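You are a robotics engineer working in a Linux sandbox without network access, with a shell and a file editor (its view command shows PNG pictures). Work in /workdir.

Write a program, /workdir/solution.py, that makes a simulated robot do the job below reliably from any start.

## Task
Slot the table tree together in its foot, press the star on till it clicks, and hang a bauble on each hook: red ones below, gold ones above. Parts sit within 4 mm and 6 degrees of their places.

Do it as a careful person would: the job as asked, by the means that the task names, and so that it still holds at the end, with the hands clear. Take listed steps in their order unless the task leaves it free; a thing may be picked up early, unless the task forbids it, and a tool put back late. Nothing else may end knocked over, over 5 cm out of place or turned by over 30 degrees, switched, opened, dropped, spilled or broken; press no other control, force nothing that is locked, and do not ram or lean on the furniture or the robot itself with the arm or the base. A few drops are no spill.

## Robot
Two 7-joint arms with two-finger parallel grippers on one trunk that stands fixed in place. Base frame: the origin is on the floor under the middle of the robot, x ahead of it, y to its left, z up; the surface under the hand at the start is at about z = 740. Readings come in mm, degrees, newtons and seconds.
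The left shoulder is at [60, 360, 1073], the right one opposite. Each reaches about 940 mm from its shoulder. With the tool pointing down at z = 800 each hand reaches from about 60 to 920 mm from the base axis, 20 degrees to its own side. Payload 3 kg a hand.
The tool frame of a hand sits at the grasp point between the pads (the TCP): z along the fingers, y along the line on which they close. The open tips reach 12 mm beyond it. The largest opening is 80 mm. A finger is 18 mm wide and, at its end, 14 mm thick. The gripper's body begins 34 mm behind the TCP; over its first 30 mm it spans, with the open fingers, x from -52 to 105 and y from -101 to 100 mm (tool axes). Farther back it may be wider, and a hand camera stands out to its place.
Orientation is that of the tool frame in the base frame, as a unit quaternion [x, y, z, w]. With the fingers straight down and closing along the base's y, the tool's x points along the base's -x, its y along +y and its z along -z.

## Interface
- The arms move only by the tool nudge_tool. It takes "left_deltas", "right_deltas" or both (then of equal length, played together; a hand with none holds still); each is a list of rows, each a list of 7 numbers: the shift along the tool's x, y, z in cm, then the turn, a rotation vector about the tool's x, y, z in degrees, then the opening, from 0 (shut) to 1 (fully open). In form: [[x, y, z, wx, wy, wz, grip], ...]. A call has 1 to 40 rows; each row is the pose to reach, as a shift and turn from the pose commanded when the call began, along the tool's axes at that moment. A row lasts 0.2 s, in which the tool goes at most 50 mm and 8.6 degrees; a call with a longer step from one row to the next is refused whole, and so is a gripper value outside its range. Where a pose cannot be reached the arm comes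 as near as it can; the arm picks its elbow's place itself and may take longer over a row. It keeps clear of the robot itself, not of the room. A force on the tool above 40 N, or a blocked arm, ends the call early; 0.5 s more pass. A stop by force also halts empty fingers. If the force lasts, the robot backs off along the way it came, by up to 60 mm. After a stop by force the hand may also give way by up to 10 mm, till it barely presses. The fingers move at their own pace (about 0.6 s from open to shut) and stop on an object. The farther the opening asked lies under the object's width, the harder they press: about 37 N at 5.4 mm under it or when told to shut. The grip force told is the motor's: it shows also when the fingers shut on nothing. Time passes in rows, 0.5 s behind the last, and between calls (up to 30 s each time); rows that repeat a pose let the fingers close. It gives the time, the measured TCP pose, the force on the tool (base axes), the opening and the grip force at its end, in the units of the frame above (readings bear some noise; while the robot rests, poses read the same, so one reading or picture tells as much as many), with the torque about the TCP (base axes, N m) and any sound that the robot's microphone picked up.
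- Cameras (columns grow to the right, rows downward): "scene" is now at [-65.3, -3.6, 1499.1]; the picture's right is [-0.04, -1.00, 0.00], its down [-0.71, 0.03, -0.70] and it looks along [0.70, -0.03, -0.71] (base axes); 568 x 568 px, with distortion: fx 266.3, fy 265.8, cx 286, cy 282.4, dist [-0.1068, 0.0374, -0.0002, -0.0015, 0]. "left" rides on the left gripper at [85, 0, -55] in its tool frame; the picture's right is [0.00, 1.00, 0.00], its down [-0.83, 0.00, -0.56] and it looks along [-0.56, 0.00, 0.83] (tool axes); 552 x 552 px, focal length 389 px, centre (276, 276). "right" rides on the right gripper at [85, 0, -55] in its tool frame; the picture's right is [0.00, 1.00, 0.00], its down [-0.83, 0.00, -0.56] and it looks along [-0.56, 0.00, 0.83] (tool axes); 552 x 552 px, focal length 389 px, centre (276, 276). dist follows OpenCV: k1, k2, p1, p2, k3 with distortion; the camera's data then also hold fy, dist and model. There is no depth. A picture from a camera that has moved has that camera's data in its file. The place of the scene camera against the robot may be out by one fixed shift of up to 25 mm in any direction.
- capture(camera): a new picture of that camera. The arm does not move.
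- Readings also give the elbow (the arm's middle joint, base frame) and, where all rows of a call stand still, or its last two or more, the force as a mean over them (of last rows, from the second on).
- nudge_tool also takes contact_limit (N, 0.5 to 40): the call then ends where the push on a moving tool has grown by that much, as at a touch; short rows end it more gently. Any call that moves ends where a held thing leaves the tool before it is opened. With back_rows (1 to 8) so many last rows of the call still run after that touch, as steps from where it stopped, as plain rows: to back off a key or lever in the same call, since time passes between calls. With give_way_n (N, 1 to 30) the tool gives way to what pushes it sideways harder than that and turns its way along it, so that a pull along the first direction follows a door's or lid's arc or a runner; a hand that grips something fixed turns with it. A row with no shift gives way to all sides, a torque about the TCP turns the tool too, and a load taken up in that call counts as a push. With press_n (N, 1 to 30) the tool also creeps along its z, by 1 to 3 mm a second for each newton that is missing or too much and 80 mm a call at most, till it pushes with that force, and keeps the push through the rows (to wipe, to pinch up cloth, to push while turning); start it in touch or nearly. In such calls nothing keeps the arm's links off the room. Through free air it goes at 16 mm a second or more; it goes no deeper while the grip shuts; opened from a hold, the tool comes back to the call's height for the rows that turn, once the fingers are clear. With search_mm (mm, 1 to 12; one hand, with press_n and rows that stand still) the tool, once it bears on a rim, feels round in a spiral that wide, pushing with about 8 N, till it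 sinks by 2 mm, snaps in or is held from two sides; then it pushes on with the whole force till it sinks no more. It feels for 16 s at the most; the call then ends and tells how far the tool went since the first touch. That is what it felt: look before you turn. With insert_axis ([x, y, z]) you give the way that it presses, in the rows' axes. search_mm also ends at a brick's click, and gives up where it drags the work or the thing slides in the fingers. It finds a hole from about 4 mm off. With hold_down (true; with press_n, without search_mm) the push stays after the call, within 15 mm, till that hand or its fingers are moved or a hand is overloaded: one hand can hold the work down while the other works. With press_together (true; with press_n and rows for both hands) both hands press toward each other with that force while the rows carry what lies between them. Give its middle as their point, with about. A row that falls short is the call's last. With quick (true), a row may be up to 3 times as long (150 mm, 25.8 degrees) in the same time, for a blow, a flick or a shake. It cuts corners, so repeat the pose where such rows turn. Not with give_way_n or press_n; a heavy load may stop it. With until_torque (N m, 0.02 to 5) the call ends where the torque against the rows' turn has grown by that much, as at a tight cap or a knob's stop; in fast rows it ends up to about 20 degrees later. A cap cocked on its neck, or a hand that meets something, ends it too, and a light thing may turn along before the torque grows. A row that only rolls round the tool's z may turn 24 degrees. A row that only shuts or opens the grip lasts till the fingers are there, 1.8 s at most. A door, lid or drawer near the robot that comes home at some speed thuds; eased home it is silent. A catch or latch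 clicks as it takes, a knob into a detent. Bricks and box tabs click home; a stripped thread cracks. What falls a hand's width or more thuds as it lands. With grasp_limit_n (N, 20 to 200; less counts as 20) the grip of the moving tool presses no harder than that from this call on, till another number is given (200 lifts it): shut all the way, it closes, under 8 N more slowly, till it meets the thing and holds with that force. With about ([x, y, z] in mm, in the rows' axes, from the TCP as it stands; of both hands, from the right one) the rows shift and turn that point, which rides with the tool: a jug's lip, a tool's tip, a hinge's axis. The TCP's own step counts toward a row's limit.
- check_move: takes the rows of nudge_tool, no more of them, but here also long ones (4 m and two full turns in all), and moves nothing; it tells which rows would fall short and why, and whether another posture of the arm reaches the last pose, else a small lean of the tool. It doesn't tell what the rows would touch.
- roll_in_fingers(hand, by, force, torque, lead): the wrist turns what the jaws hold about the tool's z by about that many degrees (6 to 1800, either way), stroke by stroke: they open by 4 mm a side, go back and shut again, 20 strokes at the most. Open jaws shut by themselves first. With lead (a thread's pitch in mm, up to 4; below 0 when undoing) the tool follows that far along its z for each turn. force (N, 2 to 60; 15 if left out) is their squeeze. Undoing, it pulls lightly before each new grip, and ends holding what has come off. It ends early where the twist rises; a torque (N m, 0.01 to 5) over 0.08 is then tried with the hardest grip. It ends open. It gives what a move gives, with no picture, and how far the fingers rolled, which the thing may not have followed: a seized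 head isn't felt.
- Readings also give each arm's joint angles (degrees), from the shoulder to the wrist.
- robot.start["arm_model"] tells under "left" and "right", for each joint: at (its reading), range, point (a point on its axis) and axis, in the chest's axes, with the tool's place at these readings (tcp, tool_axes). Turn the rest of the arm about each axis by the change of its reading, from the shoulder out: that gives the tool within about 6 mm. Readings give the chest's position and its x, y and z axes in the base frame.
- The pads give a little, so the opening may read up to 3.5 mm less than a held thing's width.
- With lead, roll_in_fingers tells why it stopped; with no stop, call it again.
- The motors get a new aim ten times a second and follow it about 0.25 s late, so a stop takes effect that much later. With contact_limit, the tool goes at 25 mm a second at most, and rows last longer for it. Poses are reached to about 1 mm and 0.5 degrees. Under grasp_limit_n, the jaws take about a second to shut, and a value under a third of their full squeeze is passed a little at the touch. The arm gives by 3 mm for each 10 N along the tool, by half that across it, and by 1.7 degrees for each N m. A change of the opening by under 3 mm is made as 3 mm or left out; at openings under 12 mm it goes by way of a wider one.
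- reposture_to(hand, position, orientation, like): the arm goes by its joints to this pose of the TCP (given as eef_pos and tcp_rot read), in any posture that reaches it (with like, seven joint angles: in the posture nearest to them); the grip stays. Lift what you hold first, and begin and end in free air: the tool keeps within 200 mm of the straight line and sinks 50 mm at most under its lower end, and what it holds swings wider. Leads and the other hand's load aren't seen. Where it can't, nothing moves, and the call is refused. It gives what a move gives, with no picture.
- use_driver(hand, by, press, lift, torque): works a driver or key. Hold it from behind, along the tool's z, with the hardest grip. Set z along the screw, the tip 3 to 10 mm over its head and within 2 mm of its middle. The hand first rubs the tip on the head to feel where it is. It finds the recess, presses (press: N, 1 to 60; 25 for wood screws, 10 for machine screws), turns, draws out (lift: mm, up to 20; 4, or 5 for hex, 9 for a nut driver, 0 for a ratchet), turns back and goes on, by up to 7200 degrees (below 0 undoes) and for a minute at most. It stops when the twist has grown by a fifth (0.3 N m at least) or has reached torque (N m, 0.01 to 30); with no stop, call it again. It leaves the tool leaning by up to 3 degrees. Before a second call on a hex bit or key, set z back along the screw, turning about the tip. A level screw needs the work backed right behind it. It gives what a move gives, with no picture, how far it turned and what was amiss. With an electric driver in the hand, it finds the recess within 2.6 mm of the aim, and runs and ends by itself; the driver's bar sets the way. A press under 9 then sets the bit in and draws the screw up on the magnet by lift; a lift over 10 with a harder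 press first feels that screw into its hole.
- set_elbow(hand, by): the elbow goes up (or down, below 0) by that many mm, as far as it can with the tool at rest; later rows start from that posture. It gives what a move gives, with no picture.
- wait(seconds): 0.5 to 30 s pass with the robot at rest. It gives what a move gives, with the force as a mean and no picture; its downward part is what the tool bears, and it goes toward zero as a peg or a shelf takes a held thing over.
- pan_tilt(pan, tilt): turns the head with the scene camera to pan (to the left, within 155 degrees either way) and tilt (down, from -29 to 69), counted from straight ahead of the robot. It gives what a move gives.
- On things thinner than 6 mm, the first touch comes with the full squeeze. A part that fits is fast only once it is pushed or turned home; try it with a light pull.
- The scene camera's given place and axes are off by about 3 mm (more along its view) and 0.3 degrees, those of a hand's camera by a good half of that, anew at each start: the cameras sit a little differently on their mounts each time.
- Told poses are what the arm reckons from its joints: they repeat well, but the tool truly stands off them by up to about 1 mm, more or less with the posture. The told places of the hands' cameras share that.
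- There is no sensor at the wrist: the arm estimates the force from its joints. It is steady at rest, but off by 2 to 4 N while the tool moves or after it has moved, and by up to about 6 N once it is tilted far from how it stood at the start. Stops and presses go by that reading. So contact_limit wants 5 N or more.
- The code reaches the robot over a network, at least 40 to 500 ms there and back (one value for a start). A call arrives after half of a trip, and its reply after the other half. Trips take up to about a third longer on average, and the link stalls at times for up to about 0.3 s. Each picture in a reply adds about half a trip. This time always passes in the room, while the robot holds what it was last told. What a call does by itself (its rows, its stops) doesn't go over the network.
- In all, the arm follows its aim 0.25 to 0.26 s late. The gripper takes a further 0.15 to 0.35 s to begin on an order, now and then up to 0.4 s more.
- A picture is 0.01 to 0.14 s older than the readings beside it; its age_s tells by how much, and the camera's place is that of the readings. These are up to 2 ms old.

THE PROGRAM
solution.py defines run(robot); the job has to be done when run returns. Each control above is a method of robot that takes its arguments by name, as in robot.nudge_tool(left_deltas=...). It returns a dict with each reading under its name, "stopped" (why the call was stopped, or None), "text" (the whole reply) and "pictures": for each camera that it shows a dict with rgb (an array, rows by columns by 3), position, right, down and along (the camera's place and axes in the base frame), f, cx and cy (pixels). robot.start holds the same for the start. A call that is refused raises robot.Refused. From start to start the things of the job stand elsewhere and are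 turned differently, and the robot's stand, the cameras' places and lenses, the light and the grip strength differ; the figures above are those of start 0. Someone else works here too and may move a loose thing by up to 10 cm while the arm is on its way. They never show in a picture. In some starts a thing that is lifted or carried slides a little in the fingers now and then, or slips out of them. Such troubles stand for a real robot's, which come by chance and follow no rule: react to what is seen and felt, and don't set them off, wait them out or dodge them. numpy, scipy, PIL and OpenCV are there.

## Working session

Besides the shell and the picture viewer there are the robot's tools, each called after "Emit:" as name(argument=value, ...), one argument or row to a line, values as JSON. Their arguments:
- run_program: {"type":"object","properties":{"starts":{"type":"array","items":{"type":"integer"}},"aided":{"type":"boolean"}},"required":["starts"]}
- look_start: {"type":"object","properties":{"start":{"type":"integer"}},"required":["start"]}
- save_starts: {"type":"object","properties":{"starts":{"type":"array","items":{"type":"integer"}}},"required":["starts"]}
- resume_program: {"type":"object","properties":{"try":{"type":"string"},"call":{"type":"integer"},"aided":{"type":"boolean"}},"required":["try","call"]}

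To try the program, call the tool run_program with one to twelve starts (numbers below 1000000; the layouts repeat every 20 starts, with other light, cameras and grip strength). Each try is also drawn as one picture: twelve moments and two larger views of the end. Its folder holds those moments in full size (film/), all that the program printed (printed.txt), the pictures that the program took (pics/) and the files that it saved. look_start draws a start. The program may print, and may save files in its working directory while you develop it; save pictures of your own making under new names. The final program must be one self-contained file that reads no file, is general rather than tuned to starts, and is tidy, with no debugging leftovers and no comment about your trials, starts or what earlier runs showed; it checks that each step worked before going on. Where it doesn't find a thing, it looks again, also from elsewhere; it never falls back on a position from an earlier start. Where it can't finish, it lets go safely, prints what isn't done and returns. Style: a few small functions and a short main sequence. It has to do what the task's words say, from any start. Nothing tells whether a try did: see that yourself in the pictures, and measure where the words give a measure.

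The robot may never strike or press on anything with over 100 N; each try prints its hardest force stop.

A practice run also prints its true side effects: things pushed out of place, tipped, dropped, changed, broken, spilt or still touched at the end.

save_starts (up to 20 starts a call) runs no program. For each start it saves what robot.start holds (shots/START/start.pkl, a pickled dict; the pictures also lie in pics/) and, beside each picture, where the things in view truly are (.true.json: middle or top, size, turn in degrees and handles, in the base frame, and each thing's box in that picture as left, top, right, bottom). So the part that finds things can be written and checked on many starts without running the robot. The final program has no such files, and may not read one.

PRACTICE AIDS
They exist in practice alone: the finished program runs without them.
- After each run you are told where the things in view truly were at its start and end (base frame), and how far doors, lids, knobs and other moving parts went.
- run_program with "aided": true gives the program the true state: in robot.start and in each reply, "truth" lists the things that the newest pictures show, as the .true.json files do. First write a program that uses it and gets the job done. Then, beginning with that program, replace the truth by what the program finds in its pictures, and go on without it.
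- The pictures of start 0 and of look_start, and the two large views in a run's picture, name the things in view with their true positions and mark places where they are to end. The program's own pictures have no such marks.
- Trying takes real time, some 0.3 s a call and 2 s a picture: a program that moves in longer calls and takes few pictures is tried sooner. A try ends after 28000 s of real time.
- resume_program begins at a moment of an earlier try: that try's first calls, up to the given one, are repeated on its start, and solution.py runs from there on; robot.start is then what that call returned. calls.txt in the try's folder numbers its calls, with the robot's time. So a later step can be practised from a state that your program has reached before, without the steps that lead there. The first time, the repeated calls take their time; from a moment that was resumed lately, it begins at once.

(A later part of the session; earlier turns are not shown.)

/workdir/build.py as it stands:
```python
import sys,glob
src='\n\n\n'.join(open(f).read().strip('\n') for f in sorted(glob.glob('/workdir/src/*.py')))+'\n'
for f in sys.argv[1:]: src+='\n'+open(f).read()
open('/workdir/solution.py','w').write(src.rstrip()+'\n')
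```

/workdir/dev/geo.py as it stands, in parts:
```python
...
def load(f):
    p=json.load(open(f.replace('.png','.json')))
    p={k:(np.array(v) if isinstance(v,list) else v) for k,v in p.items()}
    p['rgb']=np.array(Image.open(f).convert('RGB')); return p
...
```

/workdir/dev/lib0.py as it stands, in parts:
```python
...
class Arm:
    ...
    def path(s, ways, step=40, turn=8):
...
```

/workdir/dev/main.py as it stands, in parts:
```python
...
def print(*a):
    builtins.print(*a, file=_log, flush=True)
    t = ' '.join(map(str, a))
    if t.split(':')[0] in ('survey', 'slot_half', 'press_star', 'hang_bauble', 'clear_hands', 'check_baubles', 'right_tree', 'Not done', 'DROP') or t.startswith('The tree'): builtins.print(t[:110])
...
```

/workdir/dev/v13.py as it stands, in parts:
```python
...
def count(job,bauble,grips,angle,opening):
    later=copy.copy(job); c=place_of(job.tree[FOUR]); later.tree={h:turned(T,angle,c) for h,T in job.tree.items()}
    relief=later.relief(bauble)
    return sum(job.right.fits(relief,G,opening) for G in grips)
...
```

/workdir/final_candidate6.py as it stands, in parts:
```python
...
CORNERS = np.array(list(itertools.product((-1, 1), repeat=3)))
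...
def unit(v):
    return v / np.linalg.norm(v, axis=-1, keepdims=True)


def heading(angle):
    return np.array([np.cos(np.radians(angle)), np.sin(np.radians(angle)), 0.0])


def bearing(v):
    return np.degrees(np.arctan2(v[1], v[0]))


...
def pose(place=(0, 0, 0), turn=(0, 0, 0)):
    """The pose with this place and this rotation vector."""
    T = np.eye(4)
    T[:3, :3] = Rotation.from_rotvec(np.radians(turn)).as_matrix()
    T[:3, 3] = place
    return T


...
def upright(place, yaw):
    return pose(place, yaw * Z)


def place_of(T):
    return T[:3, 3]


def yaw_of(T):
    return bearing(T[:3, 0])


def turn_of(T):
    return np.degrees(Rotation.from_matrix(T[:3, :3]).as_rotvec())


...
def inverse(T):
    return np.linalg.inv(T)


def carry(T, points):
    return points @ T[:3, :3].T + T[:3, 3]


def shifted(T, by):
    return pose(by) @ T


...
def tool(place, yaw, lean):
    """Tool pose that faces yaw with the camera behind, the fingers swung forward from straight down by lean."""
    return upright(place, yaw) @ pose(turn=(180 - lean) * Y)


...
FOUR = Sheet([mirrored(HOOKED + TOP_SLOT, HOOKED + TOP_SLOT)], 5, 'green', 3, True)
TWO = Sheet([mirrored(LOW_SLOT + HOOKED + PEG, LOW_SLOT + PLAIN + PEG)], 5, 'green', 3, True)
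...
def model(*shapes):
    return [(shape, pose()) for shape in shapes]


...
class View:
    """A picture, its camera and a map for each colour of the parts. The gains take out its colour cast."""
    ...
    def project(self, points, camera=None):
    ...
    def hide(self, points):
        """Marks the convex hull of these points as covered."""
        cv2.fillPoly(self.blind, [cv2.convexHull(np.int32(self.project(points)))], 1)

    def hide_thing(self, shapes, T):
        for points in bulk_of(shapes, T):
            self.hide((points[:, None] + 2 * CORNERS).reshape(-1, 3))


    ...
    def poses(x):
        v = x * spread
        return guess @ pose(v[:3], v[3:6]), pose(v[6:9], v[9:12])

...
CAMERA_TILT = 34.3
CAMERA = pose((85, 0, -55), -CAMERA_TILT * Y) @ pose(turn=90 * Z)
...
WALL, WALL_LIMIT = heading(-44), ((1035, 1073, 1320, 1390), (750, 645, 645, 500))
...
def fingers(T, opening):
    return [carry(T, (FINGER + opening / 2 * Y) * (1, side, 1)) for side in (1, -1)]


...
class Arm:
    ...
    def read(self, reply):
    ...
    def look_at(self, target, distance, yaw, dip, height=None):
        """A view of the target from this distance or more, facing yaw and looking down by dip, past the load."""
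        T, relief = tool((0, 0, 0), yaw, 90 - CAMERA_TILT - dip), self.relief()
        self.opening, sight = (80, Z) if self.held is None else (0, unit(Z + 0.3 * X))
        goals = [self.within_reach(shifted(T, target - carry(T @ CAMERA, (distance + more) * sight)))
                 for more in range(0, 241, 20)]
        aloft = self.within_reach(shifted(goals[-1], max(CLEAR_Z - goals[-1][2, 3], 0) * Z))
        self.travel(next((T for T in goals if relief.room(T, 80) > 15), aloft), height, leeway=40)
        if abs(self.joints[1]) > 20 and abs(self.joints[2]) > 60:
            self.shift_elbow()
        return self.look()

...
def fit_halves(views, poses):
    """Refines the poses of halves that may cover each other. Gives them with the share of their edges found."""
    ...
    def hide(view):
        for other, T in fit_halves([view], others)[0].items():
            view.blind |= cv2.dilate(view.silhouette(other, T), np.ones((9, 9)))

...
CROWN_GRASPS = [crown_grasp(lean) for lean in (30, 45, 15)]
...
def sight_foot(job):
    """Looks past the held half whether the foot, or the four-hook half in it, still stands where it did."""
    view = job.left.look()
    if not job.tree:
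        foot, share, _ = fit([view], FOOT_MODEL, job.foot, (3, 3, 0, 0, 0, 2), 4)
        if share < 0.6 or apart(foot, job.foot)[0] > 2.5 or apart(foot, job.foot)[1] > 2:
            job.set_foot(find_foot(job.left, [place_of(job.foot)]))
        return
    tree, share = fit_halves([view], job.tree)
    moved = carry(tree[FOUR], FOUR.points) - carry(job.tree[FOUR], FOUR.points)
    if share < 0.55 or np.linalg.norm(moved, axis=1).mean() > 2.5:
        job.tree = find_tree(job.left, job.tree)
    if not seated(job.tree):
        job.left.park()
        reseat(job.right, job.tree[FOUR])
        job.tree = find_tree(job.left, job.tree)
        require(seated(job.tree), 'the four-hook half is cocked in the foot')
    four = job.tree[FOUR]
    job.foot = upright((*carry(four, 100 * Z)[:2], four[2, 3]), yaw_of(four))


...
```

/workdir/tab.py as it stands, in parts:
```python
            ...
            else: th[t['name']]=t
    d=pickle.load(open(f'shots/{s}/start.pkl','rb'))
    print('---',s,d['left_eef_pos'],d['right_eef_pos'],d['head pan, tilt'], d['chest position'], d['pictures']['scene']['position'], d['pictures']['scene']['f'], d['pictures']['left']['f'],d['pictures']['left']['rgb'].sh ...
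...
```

```bash
cd /workdir && ls runs/131_start6009 | head -40; awk '/== slot_half/,/== press_star/' runs/131_start6009/log.txt | cut -c1-230 | sed -n '1,175p'
```

```text
calls.txt
film
film.png
fit14.jpg
fit16.jpg
fit17.jpg
fit23.jpg
fit36.jpg
fit37.jpg
fit47.jpg
fit5.jpg
fit56.jpg
fit57.jpg
fit67.jpg
fit76.jpg
fit77.jpg
fit87.jpg
log.txt
pics
printed.txt
solution.py
state0.pkl
state105.pkl
state154.pkl
state313.pkl
state372.pkl
state40.pkl
state421.pkl
state481.pkl
state526.pkl
state586.pkl
state632.pkl
state638.pkl
state649.pkl
== slot_half ['four'] call 40 t 47.5
  TRUE []
  #42 t=50.4 l 10  p=[797.6, 142.1, 1038.5] F=[0.1, -0.2, -0.5] w=80.0 q=[13, 46, 7, 54, -5, 79, 2] 
  #43 capture {'camera': 'left'}
  #45 t=53.2 l 8  p=[729.9, 92.5, 1017.4] F=[-0.4, -1.7, 0.6] w=80.0 q=[27, 26, -3, 96, -17, 44, 50] 
  #46 capture {'camera': 'left'}
  #48 t=56.4 l 12  p=[775.6, 266.7, 1017.4] F=[-0.3, -1.0, 1.6] w=80.0 q=[-9, 26, 16, 96, 9, 42, -45] 
  #49 capture {'camera': 'left'}
  fit_halves 0.86 four [925.8 101.1 744. ] yaw -126.7 tilt [-0.  -0.1] two [880.7 174.5 743.8] yaw -126.7 tilt [-0.1 -0.1]
  fit_halves 0.63 four [880.8 174.6 743.8] yaw 53.3 tilt [0.1 0.1] two [925.9 101.1 744. ] yaw 53.4 tilt [-0.  0.]
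  fit_halves 0.86 four [925.8 101.1 744. ] yaw -126.7 tilt [-0.  -0.1] two [880.7 174.5 743.8] yaw -126.7 tilt [-0.1 -0.1]
  fit_halves 0.63 four [880.8 174.6 743.8] yaw 53.3 tilt [0.1 0.1] two [925.9 101.1 744. ] yaw 53.4 tilt [-0.  0.]
  fit_halves 0.86 four [925.8 101.1 744. ] yaw -126.7 tilt [-0.  -0.1] two [880.7 174.5 743.8] yaw -126.7 tilt [-0.1 -0.1]
  fit_halves 0.63 four [880.8 174.6 743.8] yaw 53.3 tilt [0.1 0.1] two [925.9 101.1 744. ] yaw 53.4 tilt [-0.  0.]
  #52 t=63.4 l 13  p=[830.8, 191.4, 833.7] F=[0.4, -3.3, 1.8] w=80.0 q=[2, 56, 15, 94, 10, -18, -22] 
  #53 capture {'camera': 'left'}
  fit5 take green n=1 share=0.59 [879.9 174.3 743.7] yaw -126.7 tilt [-0.1 -0.1]
  #54 t=64.7 l 3  p=[847.8, 197.1, 825.8] F=[-0.1, -3.7, 1.1] w=80.0 q=[-22, 67, 40, 87, -16, -4, -36] 
  #55 t=67.3 l 10 {'contact_limit': 10} p=[876.1, 180.2, 795.0] F=[0.9, -2.8, 2.1] w=80.0 q=[-16, 76, 40, 74, -16, -1, -38] 
  #56 GRIP left w=43.1 t=69.2 p=[876.1, 180.4, 795.1]
  #56 t=69.2 l 4  p=[876.1, 180.4, 795.1] F=[1.5, -3.4, 0.9] w=43.1 q=[-17, 76, 40, 74, -16, -1, -38] 
  #57 t=71.5 l 8  p=[876.8, 205.0, 795.6] F=[-0.9, -3.4, -0.3] w=43.1 q=[-28, 85, 57, 68, -21, 22, -63] 
  #58 t=73.2 l 4  p=[876.8, 205.0, 795.6] F=[-1.3, -3.1, -0.1] w=80.0 q=[-28, 85, 57, 68, -21, 22, -63] 
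  #59 t=74.4 l 3  p=[857.9, 232.6, 824.2] F=[-0.7, -2.7, 1.0] w=80.0 q=[-35, 80, 58, 79, -21, 20, -62] 
  #61 t=78.4 l 17  p=[776.9, 185.2, 1036.9] F=[-0.8, 0.2, 1.1] w=80.0 q=[-8, 41, 34, 70, -23, 75, 11] 
  #62 capture {'camera': 'left'}
  #64 t=81.3 l 8  p=[718.1, 109.7, 1018.9] F=[-0.2, -1.1, 0.0] w=80.0 q=[-2, 25, 29, 99, -35, 47, 61] 
  #65 capture {'camera': 'left'}
  #67 t=84.5 l 12  p=[760.0, 283.8, 1017.3] F=[-1.0, -1.6, -1.2] w=80.0 q=[-39, 32, 50, 101, -16, 42, -30] 
  #68 capture {'camera': 'left'}
  fit_halves 0.72 four [899.9 114.6 743.5] yaw -145.1 tilt [-0.  -0.1] two [880.8 198.9 743.2] yaw -146.1 tilt [ 0.  -0.1]
  fit_halves 0.56 four [880.8 198.8 743.2] yaw 34.0 tilt [-0.   0.1] two [899.8 114.5 743.7] yaw 34.9 tilt [-0.   0.1]
  fit_halves 0.56 four [880.8 198.8 743.2] yaw 34.0 tilt [-0.   0.1] two [899.8 114.5 743.7] yaw 34.9 tilt [-0.   0.1]
  fit_halves 0.72 four [899.9 114.6 743.5] yaw -145.1 tilt [-0.  -0.1] two [880.8 198.9 743.2] yaw -146.1 tilt [ 0.  -0.1]
  fit_halves 0.72 four [899.9 114.6 743.5] yaw -145.1 tilt [-0.  -0.1] two [880.8 198.9 743.2] yaw -146.1 tilt [ 0.  -0.1]
  fit_halves 0.56 four [880.8 198.8 743.2] yaw 34.0 tilt [-0.   0.1] two [899.8 114.5 743.7] yaw 34.9 tilt [-0.   0.1]
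  #71 t=91.2 l 13  p=[843.6, 93.0, 958.1] F=[2.5, -1.9, -0.4] w=31.6 q=[20, 45, 1, 78, -57, 30, 80] 
  #72 capture {'camera': 'left'}
  fit6 take green n=1 share=0.70 [899.9 114.8 743.6] yaw -145.1 tilt [-0.  -0.1]
  #73 t=92.5 l 3  p=[863.0, 87.9, 941.3] F=[1.5, -1.2, 0.9] w=31.6 q=[25, 57, -2, 58, -50, 50, 88] 
  #74 t=94.9 l 9 {'contact_limit': 10} p=[883.5, 103.7, 914.6] F=[1.0, -1.1, -0.5] w=31.6 q=[24, 64, -2, 50, -49, 50, 85] 
  #75 GRIP left w=5.0 t=96.7 p=[883.3, 102.8, 914.6]
  #75 t=96.7 l 4  p=[883.3, 102.8, 914.6] F=[1.2, -0.8, -0.6] w=5.0 q=[24, 64, -2, 50, -49, 50, 85] 
  #76 t=98.4 l 5  p=[883.5, 103.3, 940.5] F=[1.8, 0.2, -0.4] w=5.0 q=[23, 61, -1, 52, -48, 51, 84] 
  #77 t=100.1 l 6  p=[838.5, 82.6, 1074.6] F=[1.9, -1.4, -1.5] w=5.0 q=[27, 44, -1, 64, -47, 57, 82] 
  #79 t=106.0 l 26  p=[619.2, 89.5, 1146.4] F=[-0.2, -0.2, -0.1] w=5.0 q=[5, 2, 21, 109, 0, 54, -4] 
  #81 t=109.2 r 13  p=[483.5, -111.4, 1134.8] F=[0.2, 0.1, -1.4] w=80.0 q=[66, -33, -35, 153, 30, 12, -59] 
  #82 capture {'camera': 'right'}
  #84 t=112.3 r 12  p=[369.2, -309.7, 1049.9] F=[-0.8, 1.4, 0.5] w=80.0 q=[4, -50, 7, 167, 5, 53, 6] 
  fit7 note_slip green n=1 share=0.94 [560.5 122.5 987.6] yaw 150.1 tilt [  0.2 -29.9]
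  slip left [-0.  0.  0.] [-0.  -0.2  0. ]
  #85 capture {'camera': 'left'}
  fit8 sight_foot white n=1 share=0.80 [732.1  23.9 745.8] yaw -151.4 tilt [0. 0.]
  #87 t=120.9 l 30  p=[714.3, 14.3, 961.4] F=[1.5, -1.7, -0.6] w=5.0 q=[26, 34, 10, 93, -65, 50, 105] 
  #88 t=122.7 l 6 {'contact_limit': 15} p=[714.2, 14.7, 939.3] F=[1.4, -1.7, 0.5] w=5.0 q=[27, 36, 9, 93, -66, 49, 107] 
  #89 t=126.8 l 18 {'contact_limit': 7} p=[715.4, 12.7, 916.6] F=[2.3, -1.4, 5.6] w=5.0 q=[28, 39, 8, 92, -67, 49, 108] 
  #90 t=129.0 l 4  p=[715.4, 12.8, 916.7] F=[2.4, -1.8, 0.3] w=31.9 q=[28, 39, 8, 92, -67, 49, 108] 
  #91 t=130.2 l 3  p=[687.3, -2.4, 944.8] F=[2.5, -1.5, -0.3] w=31.9 q=[29, 34, 9, 96, -66, 51, 109] 
  #92 t=131.1 l 2  p=[687.2, -3.2, 948.3] F=[0.5, -1.4, 0.4] w=31.9 q=[29, 34, 10, 96, -65, 51, 108] 
  #94 t=133.8 l 10  p=[553.4, 13.3, 1019.1] F=[-0.3, -1.0, 0.2] w=80.0 q=[16, 7, 22, 123, -27, 37, 60] 
  #95 capture {'camera': 'left'}
  #97 t=136.9 l 12  p=[632.9, 174.4, 1019.7] F=[-0.9, -0.9, 0.1] w=80.0 q=[-2, 6, 19, 124, 20, 36, -55] 
  #98 capture {'camera': 'left'}
  fit_halves 0.81 four [732.   23.7 745.8] yaw -150.9 tilt [-0. -0.]
  #100 t=139.3 l 8  p=[488.9, 19.8, 1079.6] F=[0.1, -0.5, 0.1] w=80.0 q=[10, 0, 28, 118, 0, 63, 18] 
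  #101 elbow left 140.1 [10, 0, 28, 118, 0, 63, 18] None
  #102 elbow left 141.0 [10, 0, 28, 118, 0, 63, 18] None
  #103 reposture left 142.0 [10.1, -0.3, 28.2, 117.5, -0.1, 62.8, 18.5] None
  #105 t=145.4 l 14  p=[369.6, 429.7, 1048.7] F=[-1.5, -1.2, 1.0] w=80.0 q=[-9, -48, -5, 166, -1, 53, -12] 
== slot_half ['two'] call 105 t 145.4
  TRUE []
  #107 t=149.1 l 15  p=[767.2, 220.1, 1036.5] F=[-1.7, -0.4, -0.2] w=80.0 q=[5, 33, 8, 77, -5, 70, 2] 
  #108 capture {'camera': 'left'}
  #110 t=151.7 l 8  p=[712.2, 141.9, 1018.0] F=[0.5, -1.0, -1.1] w=80.0 q=[20, 20, 0, 105, -20, 41, 53] 
  #111 capture {'camera': 'left'}
  #113 t=154.7 l 11  p=[746.5, 318.3, 1017.3] F=[-0.7, -1.3, 0.5] w=80.0 q=[-13, 21, 16, 105, 12, 40, -48] 
  #114 capture {'camera': 'left'}
  fit_halves 0.77 two [880.5 198.4 743.7] yaw -146.1 tilt [ 0.  -0.1]
  fit_halves 0.64 two [880.5 198.4 743.7] yaw 33.9 tilt [-0.   0.1]
  fit_halves 0.77 two [880.5 198.4 743.7] yaw -146.1 tilt [ 0.  -0.1]
  fit_halves 0.64 two [880.5 198.4 743.7] yaw 33.9 tilt [-0.   0.1]
  #117 t=159.1 l 12  p=[835.8, 180.5, 970.7] F=[1.6, -2.1, 0.3] w=32.2 q=[23, 40, -11, 86, -15, 30, 41] 
  #118 capture {'camera': 'left'}
  fit9 take green n=1 share=0.61 [880.7 198.3 743.6] yaw -146.1 tilt [ 0.  -0.1]
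  #119 t=160.3 l 3  p=[849.8, 178.4, 949.8] F=[2.0, -1.2, -0.4] w=32.2 q=[29, 48, -19, 73, -14, 43, 62] 
  #120 t=162.7 l 9 {'contact_limit': 10} p=[865.0, 187.8, 917.8] F=[0.3, -1.1, 0.5] w=32.2 q=[27, 54, -18, 69, -14, 41, 61] 
  #121 GRIP left w=5.0 t=164.7 p=[865.0, 187.8, 917.8]
  #121 t=164.7 l 4  p=[865.0, 187.8, 917.8] F=[0.8, -1.2, 1.1] w=5.0 q=[27, 53, -18, 69, -14, 41, 61] 
  #122 t=166.2 l 5  p=[864.6, 187.9, 943.7] F=[1.5, -1.1, -2.1] w=5.0 q=[27, 51, -18, 68, -13, 43, 60] 
  #123 t=168.0 l 6  p=[832.4, 157.1, 1079.0] F=[1.5, -0.7, -1.1] w=5.0 q=[32, 39, -19, 70, -14, 55, 59] 
  #125 t=173.4 l 24  p=[619.4, 87.8, 1145.7] F=[0.4, -1.2, -0.1] w=5.0 q=[29, 2, -4, 109, 2, 54, -5] 
  #127 t=176.7 r 13  p=[497.6, -121.5, 1130.0] F=[-1.7, 1.5, -1.7] w=80.0 q=[67, -32, -38, 151, 32, 13, -64] 
  #128 capture {'camera': 'right'}
  #130 t=179.8 r 12  p=[369.7, -310.5, 1049.4] F=[-0.3, 0.7, 0.1] w=80.0 q=[3, -50, 7, 167, 5, 53, 6] 
  fit10 note_slip green n=1 share=0.94 [596.6  99.9 970. ] yaw 150.4 tilt [  0.3 -14.7]
  slip left [-0.  0.  0.] [-0.  -0.3 -0. ]
  #131 capture {'camera': 'left'}
  fit_halves 0.91 four [730.9  23.5 745.6] yaw -151.1 tilt [-0.1 -0.2]
  #133 t=184.7 l 13  p=[722.6, 41.3, 1150.2] F=[-1.1, -2.4, -0.8] w=5.0 q=[21, 19, 1, 89, 23, 50, -50] 
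  #134 t=186.6 l 6 {'contact_limit': 15} p=[723.0, 40.0, 1125.9] F=[-0.7, -1.5, 0.0] w=5.0 q=[21, 20, 2, 91, 24, 48, -52] 
  #135 t=190.6 l 17 {'contact_limit': 7} p=[723.3, 40.2, 1100.5] F=[-1.4, -1.8, -1.1] w=5.0 q=[21, 21, 2, 93, 25, 45, -53] 
  #136 t=194.3 l 16 {'contact_limit': 15} p=[722.8, 40.7, 1027.3] F=[-0.9, -2.1, -1.1] w=5.0 q=[20, 25, 4, 98, 28, 35, -58] 
  #137 t=198.7 l 19 {'contact_limit': 7} p=[722.4, 40.2, 1001.2] F=[-1.0, -2.2, -1.1] w=5.0 q=[20, 27, 5, 99, 29, 33, -59] 
  #138 t=201.8 l 13 {'contact_limit': 15} p=[721.8, 41.0, 941.8] F=[-1.6, -1.8, -0.2] w=5.0 q=[18, 32, 7, 100, 32, 27, -63] 
  #139 t=206.1 l 18 {'contact_limit': 7} p=[722.3, 41.1, 922.8] F=[-1.9, -1.6, 0.9] w=5.0 q=[18, 34, 8, 100, 32, 25, -64] stopped in row 18 (left hand): the force on the tool changed by as much as was asked; the commanded pose now
  #140 t=207.8 l 4  p=[722.4, 41.2, 922.8] F=[-1.8, -1.9, 0.6] w=31.9 q=[18, 34, 8, 100, 32, 25, -64] 
  #141 t=209.0 l 3  p=[711.3, 60.2, 961.0] F=[-0.3, -2.0, 0.6] w=31.9 q=[16, 28, 8, 104, 32, 28, -64] 
  #143 t=212.2 l 13  p=[552.7, 13.3, 1020.3] F=[2.0, -1.2, -0.8] w=80.0 q=[49, 6, -12, 123, -20, 36, 55] 
  #144 capture {'camera': 'left'}
  #146 t=215.2 l 11  p=[633.2, 174.2, 1020.0] F=[-0.5, -1.8, 0.2] w=80.0 q=[30, 6, -14, 123, 25, 37, -59] 
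  #147 capture {'camera': 'left'}
  fit_halves 0.90 four [731.8  23.9 745.9] yaw -151.0 tilt [-0.  0.] two [732.2  23.7 745.5] yaw 119.2 tilt [ 0.3 -0. ]
  fit11 interlock green n=2 share=1.00 [731.8  23.8 746. ] yaw 119.1 tilt [0. 0.]
  #149 t=217.9 l 8  p=[490.0, 19.4, 1079.6] F=[0.2, -1.1, -1.2] w=80.0 q=[42, 0, -4, 117, 0, 63, 18] 
  #150 elbow left 218.8 [42, 0, -4, 117, 0, 63, 18] None
  #151 elbow left 219.6 [42, 0, -4, 117, 0, 63, 18] None
  #152 reposture left 221.2 [41.9, -0.2, -3.6, 117.5, 0.0, 62.8, 18.3] None
  #154 t=224.6 l 14  p=[368.9, 429.7, 1050.5] F=[0.3, -2.1, -0.9] w=80.0 q=[11, -53, -25, 165, -22, 56, 4] 
== press_star [] call 154 t 224.6
```

```bash
cd /workdir && sed -n 1,60p src/a_geometry.py; cat dev/drops2.py | head -40; ls shots | tr '\n' ' '; sed -n 1,75p src/b_vision.py
```

```text
"""Slots the table tree together, presses its star on and hangs its six baubles.

The parts are found by fitting their outlines to pictures of the hand cameras. The left hand slots the halves into the
foot; the right one presses the star on, turns each side of the tree toward itself and hangs the baubles. Each step is
checked, and done afresh if it went wrong; a part that has slipped is looked for and picked up again.

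Lengths are in mm and angles in degrees. A pose is a 4 x 4 matrix in the base frame.
"""
import copy
import itertools

import cv2
import numpy as np
from scipy.spatial import KDTree
from scipy.spatial.transform import Rotation

# ---------------------------------------------------------------- geometry

X, Y, Z = np.eye(3)
CORNERS = np.array(list(itertools.product((-1, 1), repeat=3)))
RANDOM = np.random.default_rng(0)


def unit(v):
    return v / np.linalg.norm(v, axis=-1, keepdims=True)


def heading(angle):
    return np.array([np.cos(np.radians(angle)), np.sin(np.radians(angle)), 0.0])


def bearing(v):
    return np.degrees(np.arctan2(v[1], v[0]))


def wrap(angle, period=360):
    return (angle + period / 2) % period - period / 2


def pose(place=(0, 0, 0), turn=(0, 0, 0)):
    """The pose with this place and this rotation vector."""
    T = np.eye(4)
    T[:3, :3] = Rotation.from_rotvec(np.radians(turn)).as_matrix()
    T[:3, 3] = place
    return T


def random_poses(n, place, spread):
    """Poses that are turned anyhow and scattered about this place."""
    poses = np.tile(np.eye(4), (n, 1, 1))
    poses[:, :3, :3] = Rotation.from_quat(RANDOM.normal(size=(n, 4))).as_matrix()
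    poses[:, :3, 3] = RANDOM.normal(place, spread, (n, 3))
    return poses


def upright(place, yaw):
    return pose(place, yaw * Z)


def place_of(T):
import glob,re,numpy as np,os
for f in sorted(glob.glob('/workdir/runs/*/log.txt')):
    L=open(f).read().splitlines(); step=''
    for i,l in enumerate(L):
        if l.startswith('=='): step=l
        if 'GRIP' in l: g=l
        if 'hang_bauble' in step and l.startswith('  #') and 'left the tool' in l:
            p=eval(re.search(r'p=(\[.*?\])',l)[1]); t=float(re.search(r't=([\d.]+)',l)[1]); tg=float(re.search(r't=([\d.]+)',g)[1]); pg=eval(re.search(r'p=(\[.*?\])',g)[1])
            c='g' if 'gold' in step else 'r'; found=''
            for m in L[i:i+150]:
                if 'spot_baubles' in m:
                    for k in re.finditer(c+r'\[\s*([-\d.]+)\s+([-\d.]+)\s+([-\d.]+)\]y(-?\d+)t(\d+)',m):
                        if int(k[5])>50: found=np.array([float(k[1]),float(k[2])])
                    if len(found): break
            print(f.split('/')[-2],f'dt {t-tg:.1f} w{re.search(r"w=([0-9]+)",g)[1]} row',re.search(r'row (\d+)|$',l)[1],'moved',np.round(np.subtract(p,pg)).tolist(),'rolled',np.round(found-pg[:2]).tolist() if len(found) else None)
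0 1 10 11 12 13 14 15 16 17 18 19 2 3 300 301 302 303 304 305 306 307 308 309 310 311 312 313 314 315 316 317 318 319 320 321 322 323 324 325 326 327 328 329 330 331 332 333 334 335 336 337 338 339 340 341 342 343 344 345 346 347 348 349 350 351 352 353 354 355 356 357 358 359 360 361 362 363 364 365 366 367 368 369 370 371 372 373 374 375 376 377 378 379 380 381 382 383 384 385 386 387 388 389 390 391 392 393 394 395 396 397 398 399 4 400 401 402 403 404 405 406 407 408 409 410 411 412 413 414 415 416 417 418 419 420 421 422 423 424 425 426 427 428 429 430 431 432 433 434 435 436 437 438 439 5 6 7 8 9 # ---------------------------------------------------------------- vision

CONTRAST = {'green': 0.10, 'light': 0.10, 'white': 0.10, 'gold': 0.08, 'red': 0.15}
WARM_WHITE = np.array([1.02, 1, 0.95])


class View:
    """A picture, its camera and a map for each colour of the parts. The gains take out its colour cast."""

    def __init__(self, picture, mount=None, gains=1):
        axes = Rotation.from_matrix(np.transpose([picture[k] for k in ('right', 'down', 'along')]))
        self.told = pose(picture['position'], np.degrees(axes.as_rotvec()))
        self.pose = self.told if mount is None else self.told @ mount
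        self.focal = np.array([picture['f'], picture.get('fy', picture['f'])])
        self.centre = np.array([picture['cx'], picture['cy']]) - 0.5
        self.dist = np.array(picture.get('dist', np.zeros(5)), float)
        self.raw = cv2.GaussianBlur(np.asarray(picture['rgb'], np.float32), (0, 0), 0.6)
        rgb = self.raw * np.float32(gains)
        r, g, b = cv2.split(np.log(rgb + 8))
        self.maps = {'green': -rgb[..., 0] / 128, 'light': rgb[..., 0] / 128, 'white': rgb[..., 2] / 128,
                     'red': r - g, 'gold': g - b - 0.6 * (r - g)}
        self.masks = {'green': (r - g < -0.13) & (g - b > 0.13),
                      'white': (r - b < np.percentile(r - b, 35) + 0.15) & (rgb[..., 2] > 60),
                      'red': r - g > 0.62, 'gold': (self.maps['gold'] > 0.39) & (r - g > -0.05)}
        self.tinged = dict(self.masks, green=(r - g < 0.1) & (g - b > 0.1 + np.minimum(r - g, 0)), light=r - g > -0.05)
        self.blind = np.zeros(rgb.shape[:2], np.uint8)

    def project(self, points, camera=None):
        camera = self.pose if camera is None else camera
        p = (points - place_of(camera)) @ camera[:3, :3]
        x, y = np.moveaxis(p[..., :2] / np.maximum(p[..., 2:], 5), -1, 0)
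        if self.dist.any():
            k1, k2, p1, p2, k3 = self.dist
            s = np.minimum(x * x + y * y, 3)
            g = 1 + s * (k1 + s * (k2 + s * k3))
            x, y = x * g + 2 * p1 * x * y + p2 * (s + 2 * x * x), y * g + p1 * (s + 2 * y * y) + 2 * p2 * x * y
        return np.stack([x, y], axis=-1) * self.focal + self.centre

    def at_height(self, pixel, z):
        """The point at height z that shows at this pixel."""
        xy = (np.array(pixel, float) - self.centre) / self.focal
        xy = cv2.undistortPoints(xy.reshape(1, 1, 2), np.eye(3), self.dist).ravel()
        ray = self.pose[:3, :3] @ np.append(xy, 1)
        return place_of(self.pose) + ray * (z - self.pose[2, 3]) / min(ray[2], -1e-3)

    def scale(self, point):
        """Pixels per mm at this point."""
        return self.focal[0] / max((point - place_of(self.pose)) @ self.pose[:3, 2], 20)

    def silhouette(self, sheet, T):
        mask = np.zeros_like(self.blind)
        front, back = (self.project(carry(T, sheet.loops[0] + side * sheet.half * Y)) for side in (1, -1))
        for polygon in (front, back, (front + back) / 2):
            cv2.fillPoly(mask, [np.int32(polygon.round())], 1)
        return mask

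    def hide(self, points):
        """Marks the convex hull of these points as covered."""
        cv2.fillPoly(self.blind, [cv2.convexHull(np.int32(self.project(points)))], 1)

    def hide_thing(self, shapes, T):
        for points in bulk_of(shapes, T):
            self.hide((points[:, None] + 2 * CORNERS).reshape(-1, 3))


def sample(image, pixels, border=0.0):
    pixels = np.float32(pixels)
    grid = pixels.reshape(len(pixels), -1, 2)
    values = cv2.remap(np.float32(image), grid[..., 0], grid[..., 1], cv2.INTER_LINEAR, borderValue=border)
    return values.reshape(pixels.shape[:-1])


def white_balance(views, foot):
    """The gains under which the foot's top shows as a warm white, from where it is least overexposed."""
    top = carry(foot, np.array([36 * heading(angle) + FOOT_DEPTH * Z for angle in range(0, 360, 10)]))
```

```bash
cd /workdir && cat > dev/edge.py <<'E'
import pickle,sys,numpy as np,cv2
sys.path.insert(0,'/workdir')
from final_candidate6 import *
ALONG=heading(46)
tiles=[]
for s in range(20):
    st=pickle.load(open(f'shots/{s}/start.pkl','rb'))
    v=View(st['pictures']['scene'])
    w,a=np.meshgrid(np.arange(900,0,-4),np.arange(1300,-100,-4),indexing='ij')
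    P=w[...,None]*WALL+a[...,None]*ALONG+740*Z
    px=np.float32(v.project(P))
    im=cv2.remap(np.ascontiguousarray(st['pictures']['scene']['rgb'][...,::-1]),px[...,0],px[...,1],cv2.INTER_LINEAR)
    for k in (200,300,400): cv2.line(im,(0,(900-k)//4),(350,(900-k)//4),(255,0,0),1); cv2.putText(im,str(k),(0,(900-k)//4),0,.35,(0,0,255))
    for k in (200,800): cv2.line(im,((1300-k)//4,0),((1300-k)//4,225),(255,0,0),1)
    tiles.append(im)
cv2.imwrite('pics/edge.png',np.vstack([np.hstack(tiles[i:i+4]) for i in range(0,20,4)]))
E
python dev/edge.py
```

```text
(no output)
```

View /workdir/pics/edge.png

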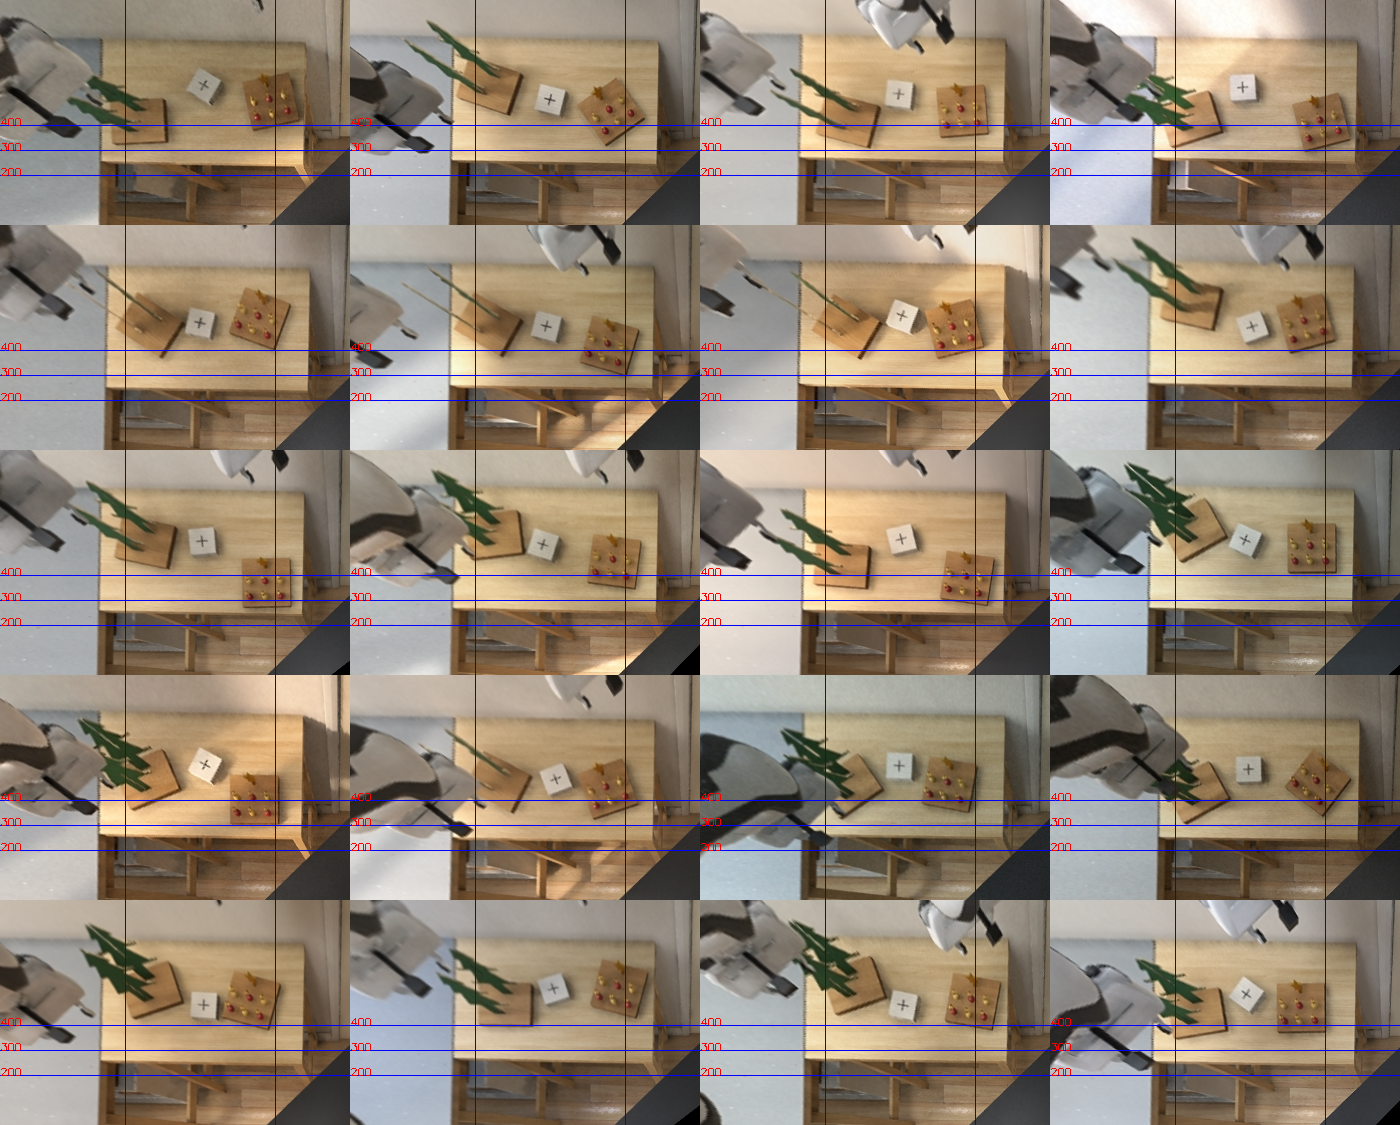

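```bash
cd /workdir && cat > dev/over.py <<'E'
import glob,re,numpy as np,sys,collections
W=np.array([np.cos(np.radians(-44)),np.sin(np.radians(-44)),0])
tot=collections.Counter(); n=0; looks=collections.Counter()
lo=int(sys.argv[1])
for f in sorted(glob.glob('/workdir/runs/*/log.txt')):
    if int(f.split('/')[-2].split('_')[0])<lo: continue
    L=open(f).read().splitlines(); step=''; last={}; t0=0; out=[]
    if not any(l.startswith('== survey') for l in L): continue
    n+=1
    for i,l in enumerate(L):
        if l.startswith('=='): step=' '.join(l.split()[1:3]) if 'slot' in l else l.split()[1]
        m=re.match(r'  #(\d+) t=([\d.]+) ([lr]) .*?p=(\[.*?\]).* w=([\d.]+)',l)
        if m:
            t=float(m[2]); p=np.array(eval(m[4])); w=float(m[5]); h=m[3]
            held = (1.5<w<12) if 'bauble' not in step else (1.5<w<12 or 22<w<31)
            if held:
                tot[step,'all']+=t-t0
                if p@W<320: tot[step,'edge']+=t-t0; out.append((step[:16],int(m[1]),h,int(p@W)))
            t0=t
    if out: print(f.split('/')[-2],out[:8])
print(n); 
for k in sorted(tot): print(k,round(tot[k]/n,1))
E
python dev/over.py 100 | cut -c1-260; python - <<'E'
import glob,json,numpy as np,re
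# look-arounds with a half in hand, from the pictures of plain runs
for d in sorted(glob.glob('/workdir/runs/1[2-3]*_start*')):
    P=sorted(glob.glob(d+'/pics/*.png')); names=[p.split('/')[-1][:-4] for p in P]
    names.sort(key=lambda s:int(s.split('_')[0]))
    s=''.join(x.split('_')[1][0] for x in names)
    print(d.split('/')[-1], ' '.join(f'{m[0][0]}{len(m[0])}' for m in re.finditer(r'l+|r+|s+',s[3:]))[:40])
E
```

```text
100_start205 [("slot_half ['two'", 153, 'l', 219), ("slot_half ['two'", 160, 'l', 258)]
100_start211 [("slot_half ['two'", 213, 'r', 307), ("slot_half ['two'", 214, 'r', 307), ("slot_half ['two'", 215, 'r', 307), ("slot_half ['two'", 221, 'r', 217), ("slot_half ['two'", 222, 'r', 204), ("slot_half ['two'", 227, 'l', 232)]
102_start1006 [("slot_half ['two'", 112, 'l', -33), ("slot_half ['two'", 116, 'l', 218), ("slot_half ['two'", 121, 'r', 247), ("slot_half ['two'", 131, 'r', 311), ("slot_half ['two'", 136, 'l', 256)]
105_start515 [("slot_half ['two'", 148, 'l', -32), ("slot_half ['two'", 155, 'l', -33)]
54
('hang_bauble', 'all') 35.5
('press_star', 'all') 24.2
('right_tree', 'all') 1.5
("slot_half ['four']", 'all') 28.3
("slot_half ['two']", 'all') 42.5
("slot_half ['two']", 'edge') 1.1
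120_start4035 
121_start4035 
122_start4035 
123_start4035 
124_start4035 
125_start5000 s1 r7 l8 r1 l10 r1 l1 r1 l5 r6 l1 r1 l1 
125_start5001 s1 r7 l12 r1 l7 r1 l3 r6 l1 r1 l1 r77 l2
125_start5002 s1 r7 l8 r1 l7 r1 l3 r6 l1 r1 l1 r77 l2
125_start5003 s1 r7 l8 r1 l7 r1 l3 r6 l1 r1 l1 r77 l2
125_start5004 s1 r7 l8 r2 l1 r1 l1 r1 l1 r1 l1 r1 l1 r
125_start5005 s1 r7 l8 r1 l7 r1 l3 r6 l1 r1 l1 r77 l2
125_start5006 s1 r7 l8 r1 l7 r1 l3 r6 l1 r1 l1 r77 l2
125_start5007 s1 r7 l12 r1 l7 r1 l3 r6 l1 r1 l1 r77 l2
125_start5008 s1 r7 l8 r1 l7 r1 l3 r6 l1 r1 l1 r77 l2
125_start5009 s1 r7 l12 r1 l7 r1 l3 r6 l1 r1 l1 r80 l2
126_start5004 s1 r7 l4
127_start5004 
128_start5004 
129_start5010 s1 r7 l8 r1 l7 r1 l3 r6 l1 r1 l1 r80 l2
129_start5011 s1 r7 l12 r1 l11 r1 l3 r6 l1 r1 l1 r77 l
129_start5012 s1 r7 l12 r1 l7 r1 l3 r6 l1 r1 l1 r77 l2
129_start5013 s1 r7 l8 r1 l7 r1 l3 r6 l1 r1 l1 r80 l2
129_start5014 s1 r7 l12 r1 l7 r1 l3 r6 l1 r1 l1 r1 l1 
129_start5015 s1 r7 l12 r1 l7 r1 l3 r6 l1 r1 l1 r80 l2
129_start5016 s1 r7 l12 r1 l7 r1 l3 r11 l1 r1 l1 r77 l
129_start5017 s1 r7 l8 r1 l7 r1 l3 r6 l1 r1 l1 r80 l2
129_start5018 s1 r7 l12 r1 l11 r1 l3 r6 l1 r1 l1 r77 l
129_start5019 s1 r7 l8 r1 l7 r1 l3 r6 l1 r1 l1 r77 l2
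130_start6000 s1 r7 l8 r1 l7 r1 l3 r6 l1 r1 l1 r80 l2
130_start6001 s1 r7 l12 r1 l7 r1 l3 r6 l1 r1 l1 r77 l2
130_start6002 s1 r7 l8 r2 l1 r1 l7 r1 l3 r6 l1 r1 l1 r
130_start6003 s1 r7 l8 r1 l7 r1 l3 r6 l1 r1 l1 r77 l2
130_start6004 s1 r7 l8 r1 l7 r1 l3 r6 l1 r1 l1 r77 l2
130_start6005 s1 r7 l8 r1 l7 r1 l3 r6 l1 r1 l1 r1 l1 r
130_start6006 s1 r7 l8 r1 l7 r1 l3 r6 l1 r1 l1 r77 l2
130_start6007 s1 r7 l12 r1 l7 r1 l3 r6 l1 r1 l1 r80 l2
130_start6008 s1 r7 l8 r1 l7 r1 l3 r6 l1 r1 l1 r1 l1 r
130_start6009 s1 r7 l12 r1 l7 r1 l44
131_start6009 s1 r7 l12 r1 l7 r1 l3 r32 l1 r1 l1 r77 l
```

```bash
cd /workdir && cat > dev/r6009.py <<'E'
import pickle,sys,json,numpy as np,cv2
sys.path.insert(0,'/workdir')
from final_candidate6 import *
from PIL import Image
np.set_printoptions(precision=1,suppress=True)
st=pickle.load(open('runs/131_start6009/state105.pkl','rb'))
mount,gains=st['mounts'][0],st['gains'][0]
def view(run,n,width,held=None):
    d=json.load(open(f'runs/{run}/pics/{n}.json')); d['rgb']=np.array(Image.open(f'runs/{run}/pics/{n}.png').convert('RGB'))
    v=View(d,mount,gains); T=v.told@inverse(CAMERA)
    for p in fingers(T,width): v.hide((p[:,None]+2*CORNERS).reshape(-1,3))
    if held is not None: v.hide_thing(model(TWO),T@held)
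    print(n,'tcp',place_of(T),'wall',place_of(T)@WALL, 'load', None if held is None else carry(T@held,100*Z)@WALL)
    return v
def show(T): return f'{place_of(T)} yaw {yaw_of(T):.1f} tilt {turn_of(inverse(upright((0,0,0),yaw_of(T)))@T)[:2]}'
R='130_start6009'
tree,sh=fit_halves([view(R,'114_left',80),view(R,'118_left',80)],{FOUR:st['tree']['four']}); print(sh,show(tree[FOUR]))
held=inverse(CROWN_GRASPS[0])
a,b=view(R,'155_left',5,held),view(R,'159_left',5,held)
for vs in ([a],[b],[a,b]):
    t,sh=fit_halves(vs,tree); print(len(vs),round(sh,2),show(t[FOUR]),np.linalg.norm(carry(t[FOUR],FOUR.points)-carry(tree[FOUR],FOUR.points),axis=1).mean())
    print('  px', [np.linalg.norm(v.project(carry(t[FOUR],FOUR.points))-v.project(carry(tree[FOUR],FOUR.points)),axis=1).mean() for v in vs])
base=tree[FOUR]; fac=bearing(place_of(base)-[60,360,1073])
for aside in (30,15,0,-15,-30):
    T=tool((0,0,0),fac+aside,90-CAMERA_TILT-35); T=shifted(T,carry(base,100*Z)-carry(T@CAMERA,340*unit(Z+.3*X)))
    print(aside,place_of(T),'tcp wall',place_of(T)@WALL,'load',carry(T@held,100*Z)@WALL)
E
python dev/r6009.py; cat runs/130_start6009/pics/155_left.json | head -c 600
```

```text
114_left tcp [ 553.5   14.1 1018.3] wall 388.35679296647885 load None
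118_left tcp [ 634.   173.5 1017.6] wall 335.54165099054336 load None
0.8009404388714734 [732.4  24.4 746.4] yaw -151.1 tilt [ 0.  -0.1]
155_left tcp [ 620.9   89.3 1145.4] wall 384.57357607705336 load 383.70436399238815
159_left tcp [ 571.1  -82.6 1011.3] wall 468.1778165321429 load 472.9847403166378
1 0.85 [732.7  24.1 744.8] yaw -151.1 tilt [-0.2 -0.1] 1.9093855214298354
  px [np.float64(0.459725265145112)]
1 0.0 [732.4  24.4 746.4] yaw -151.1 tilt [ 0.  -0.1] 0.0
  px [np.float64(0.0)]
2 0.85 [732.7  24.1 744.8] yaw -151.1 tilt [-0.2 -0.1] 1.9093855214298354
  px [np.float64(0.459725265145112), np.float64(2.0157065929240208)]
30 [ 571.   -83.1 1011.8] tcp wall 468.4550338570076 load 473.1412355529342
15 [ 548.6  -37.6 1011.8] tcp wall 420.76493606246214 load 426.61408791737597
0 [ 538.8   12.1 1011.8] tcp wall 379.14703369064176 load 385.7605256718109
-15 [ 542.1   62.7 1011.8] tcp wall 346.43751801135033 load 353.36465156957047
-30 [ 558.5  110.7 1011.8] tcp wall 324.86548846310126 load 331.63419089400907
{"position": [537.4, 137.3, 1176.7], "right": [0.4982, 0.867, -0.001], "down": [0.5671, -0.325, 0.7568], "along": [0.6559, -0.3777, -0.6536], "f": 388.9, "cx": 276.0, "cy": 276.0, "age_s": 0.115}
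```

```bash
cd /workdir && cat > dev/alarm.py <<'E'
import glob,re,sys,json,numpy as np
sys.path.insert(0,'/workdir')
from final_candidate6 import *
def P(l):
    m=re.search(r'four \[(.*?)\] yaw (\S+) tilt \[(.*?)\]',l)
    return upright(list(map(float,m[1].split())),float(m[2]))@pose(turn=[*map(float,m[3].split()),0])
rows=[]
for f in sorted(glob.glob('/workdir/runs/*/log.txt')):
    if int(f.split('/')[-2].split('_')[0])<80: continue
    L=open(f).read().splitlines(); step=''; last=None; tcp=None
    for i,l in enumerate(L):
        if l.startswith('=='): step=l
        m=re.match(r'  #\d+ t=\S+ l .*?p=(\[.*?\])',l)
        if m: tcp=eval(m[1])
        if 'fit_halves' in l and 'four' in l and 'two' not in l:
            if 'two' in step and 'slip left' in L[i-2] and last is not None:
                C=tool(tcp,-30,15)@CAMERA; T=P(l)
                a,b=carry(T,FOUR.points),carry(last,FOUR.points)
                pr=lambda p:(lambda q:389*q[:,:2]/q[:,2:])(carry(inverse(C),p))
                rows.append((f.split('/')[-2],float(l.split()[1]),np.linalg.norm(a-b,axis=1).mean(),np.linalg.norm(pr(a)-pr(b),axis=1).mean()))
            else: last=P(l)
print(len(rows))
for r in sorted(rows,key=lambda r:-r[2])[:16]: print(r[0],r[1],round(r[2],2),round(r[3],2))
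A=np.array([r[2:] for r in rows]); print(np.percentile(A,[50,90,95],axis=0).round(2)); print(np.sort(A[:,1])[-12:].round(2))
E
python dev/alarm.py
```

```text
107
080_start40 0.1 127.73 154.34
080_start40 0.06 127.01 152.32
080_start40 0.1 126.25 153.05
080_start42 0.66 4.04 4.02
080_start47 0.89 2.77 1.48
106_start1035 0.63 2.48 2.5
080_start40 0.08 2.22 2.3
102_start1000 0.86 2.01 1.11
106_start1030 0.84 1.86 1.9
102_start1007 0.83 1.81 1.49
098_start201 0.96 1.65 1.37
100_start211 0.9 1.64 0.82
080_start44 0.88 1.47 0.73
097_start395 0.93 1.4 0.29
100_start205 0.92 1.31 0.99
097_start434 0.96 1.29 0.29
[[0.73 0.36]
 [1.64 1.16]
 [2.4  2.18]]
[  1.11   1.22   1.37   1.48   1.49   1.9    2.3    2.5    4.02 152.32
 153.05 154.34]
```

```bash
cd /workdir && python - <<'E'
def sub(f,a,b):
    s=open(f).read(); assert s.count(a)==1,(f,a); open(f,'w').write(s.replace(a,b))
sub('src/e_tree.py','''    moved = carry(tree[FOUR], FOUR.points) - carry(job.tree[FOUR], FOUR.points)
    if share < 0.55 or np.linalg.norm(moved, axis=1).mean() > 2.5:''','''    now, before = (view.project(carry(poses[FOUR], FOUR.points)) for poses in (tree, job.tree))
    if share < 0.55 or np.linalg.norm(now - before, axis=1).mean() > 2.5:''')
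sub('src/c_arm.py','self.opening, sight = (80, Z) if self.held is None else (0, unit(Z + 0.3 * X))','self.opening, sight, step = (80, Z, 40) if self.held is None else (0, unit(Z + 0.3 * X), 25)')
sub('src/c_arm.py','> 15), aloft), height, leeway=40)','> 15), aloft), height, leeway=40, step=step)')
E
python build.py && diff solution.py final_candidate6.py; awk 'length>120' solution.py | wc -l; python -c "import solution" && cp solution.py final_candidate7.py && cp -r src src_bak18
```

```text
792c792
<         self.opening, sight, step = (80, Z, 40) if self.held is None else (0, unit(Z + 0.3 * X), 25)
---
>         self.opening, sight = (80, Z) if self.held is None else (0, unit(Z + 0.3 * X))
796c796
<         self.travel(next((T for T in goals if relief.room(T, 80) > 15), aloft), height, leeway=40, step=step)
---
>         self.travel(next((T for T in goals if relief.room(T, 80) > 15), aloft), height, leeway=40)
1391,1392c1391,1392
<     now, before = (view.project(carry(poses[FOUR], FOUR.points)) for poses in (tree, job.tree))
<     if share < 0.55 or np.linalg.norm(now - before, axis=1).mean() > 2.5:
---
>     moved = carry(tree[FOUR], FOUR.points) - carry(job.tree[FOUR], FOUR.points)
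>     if share < 0.55 or np.linalg.norm(moved, axis=1).mean() > 2.5:
0
```

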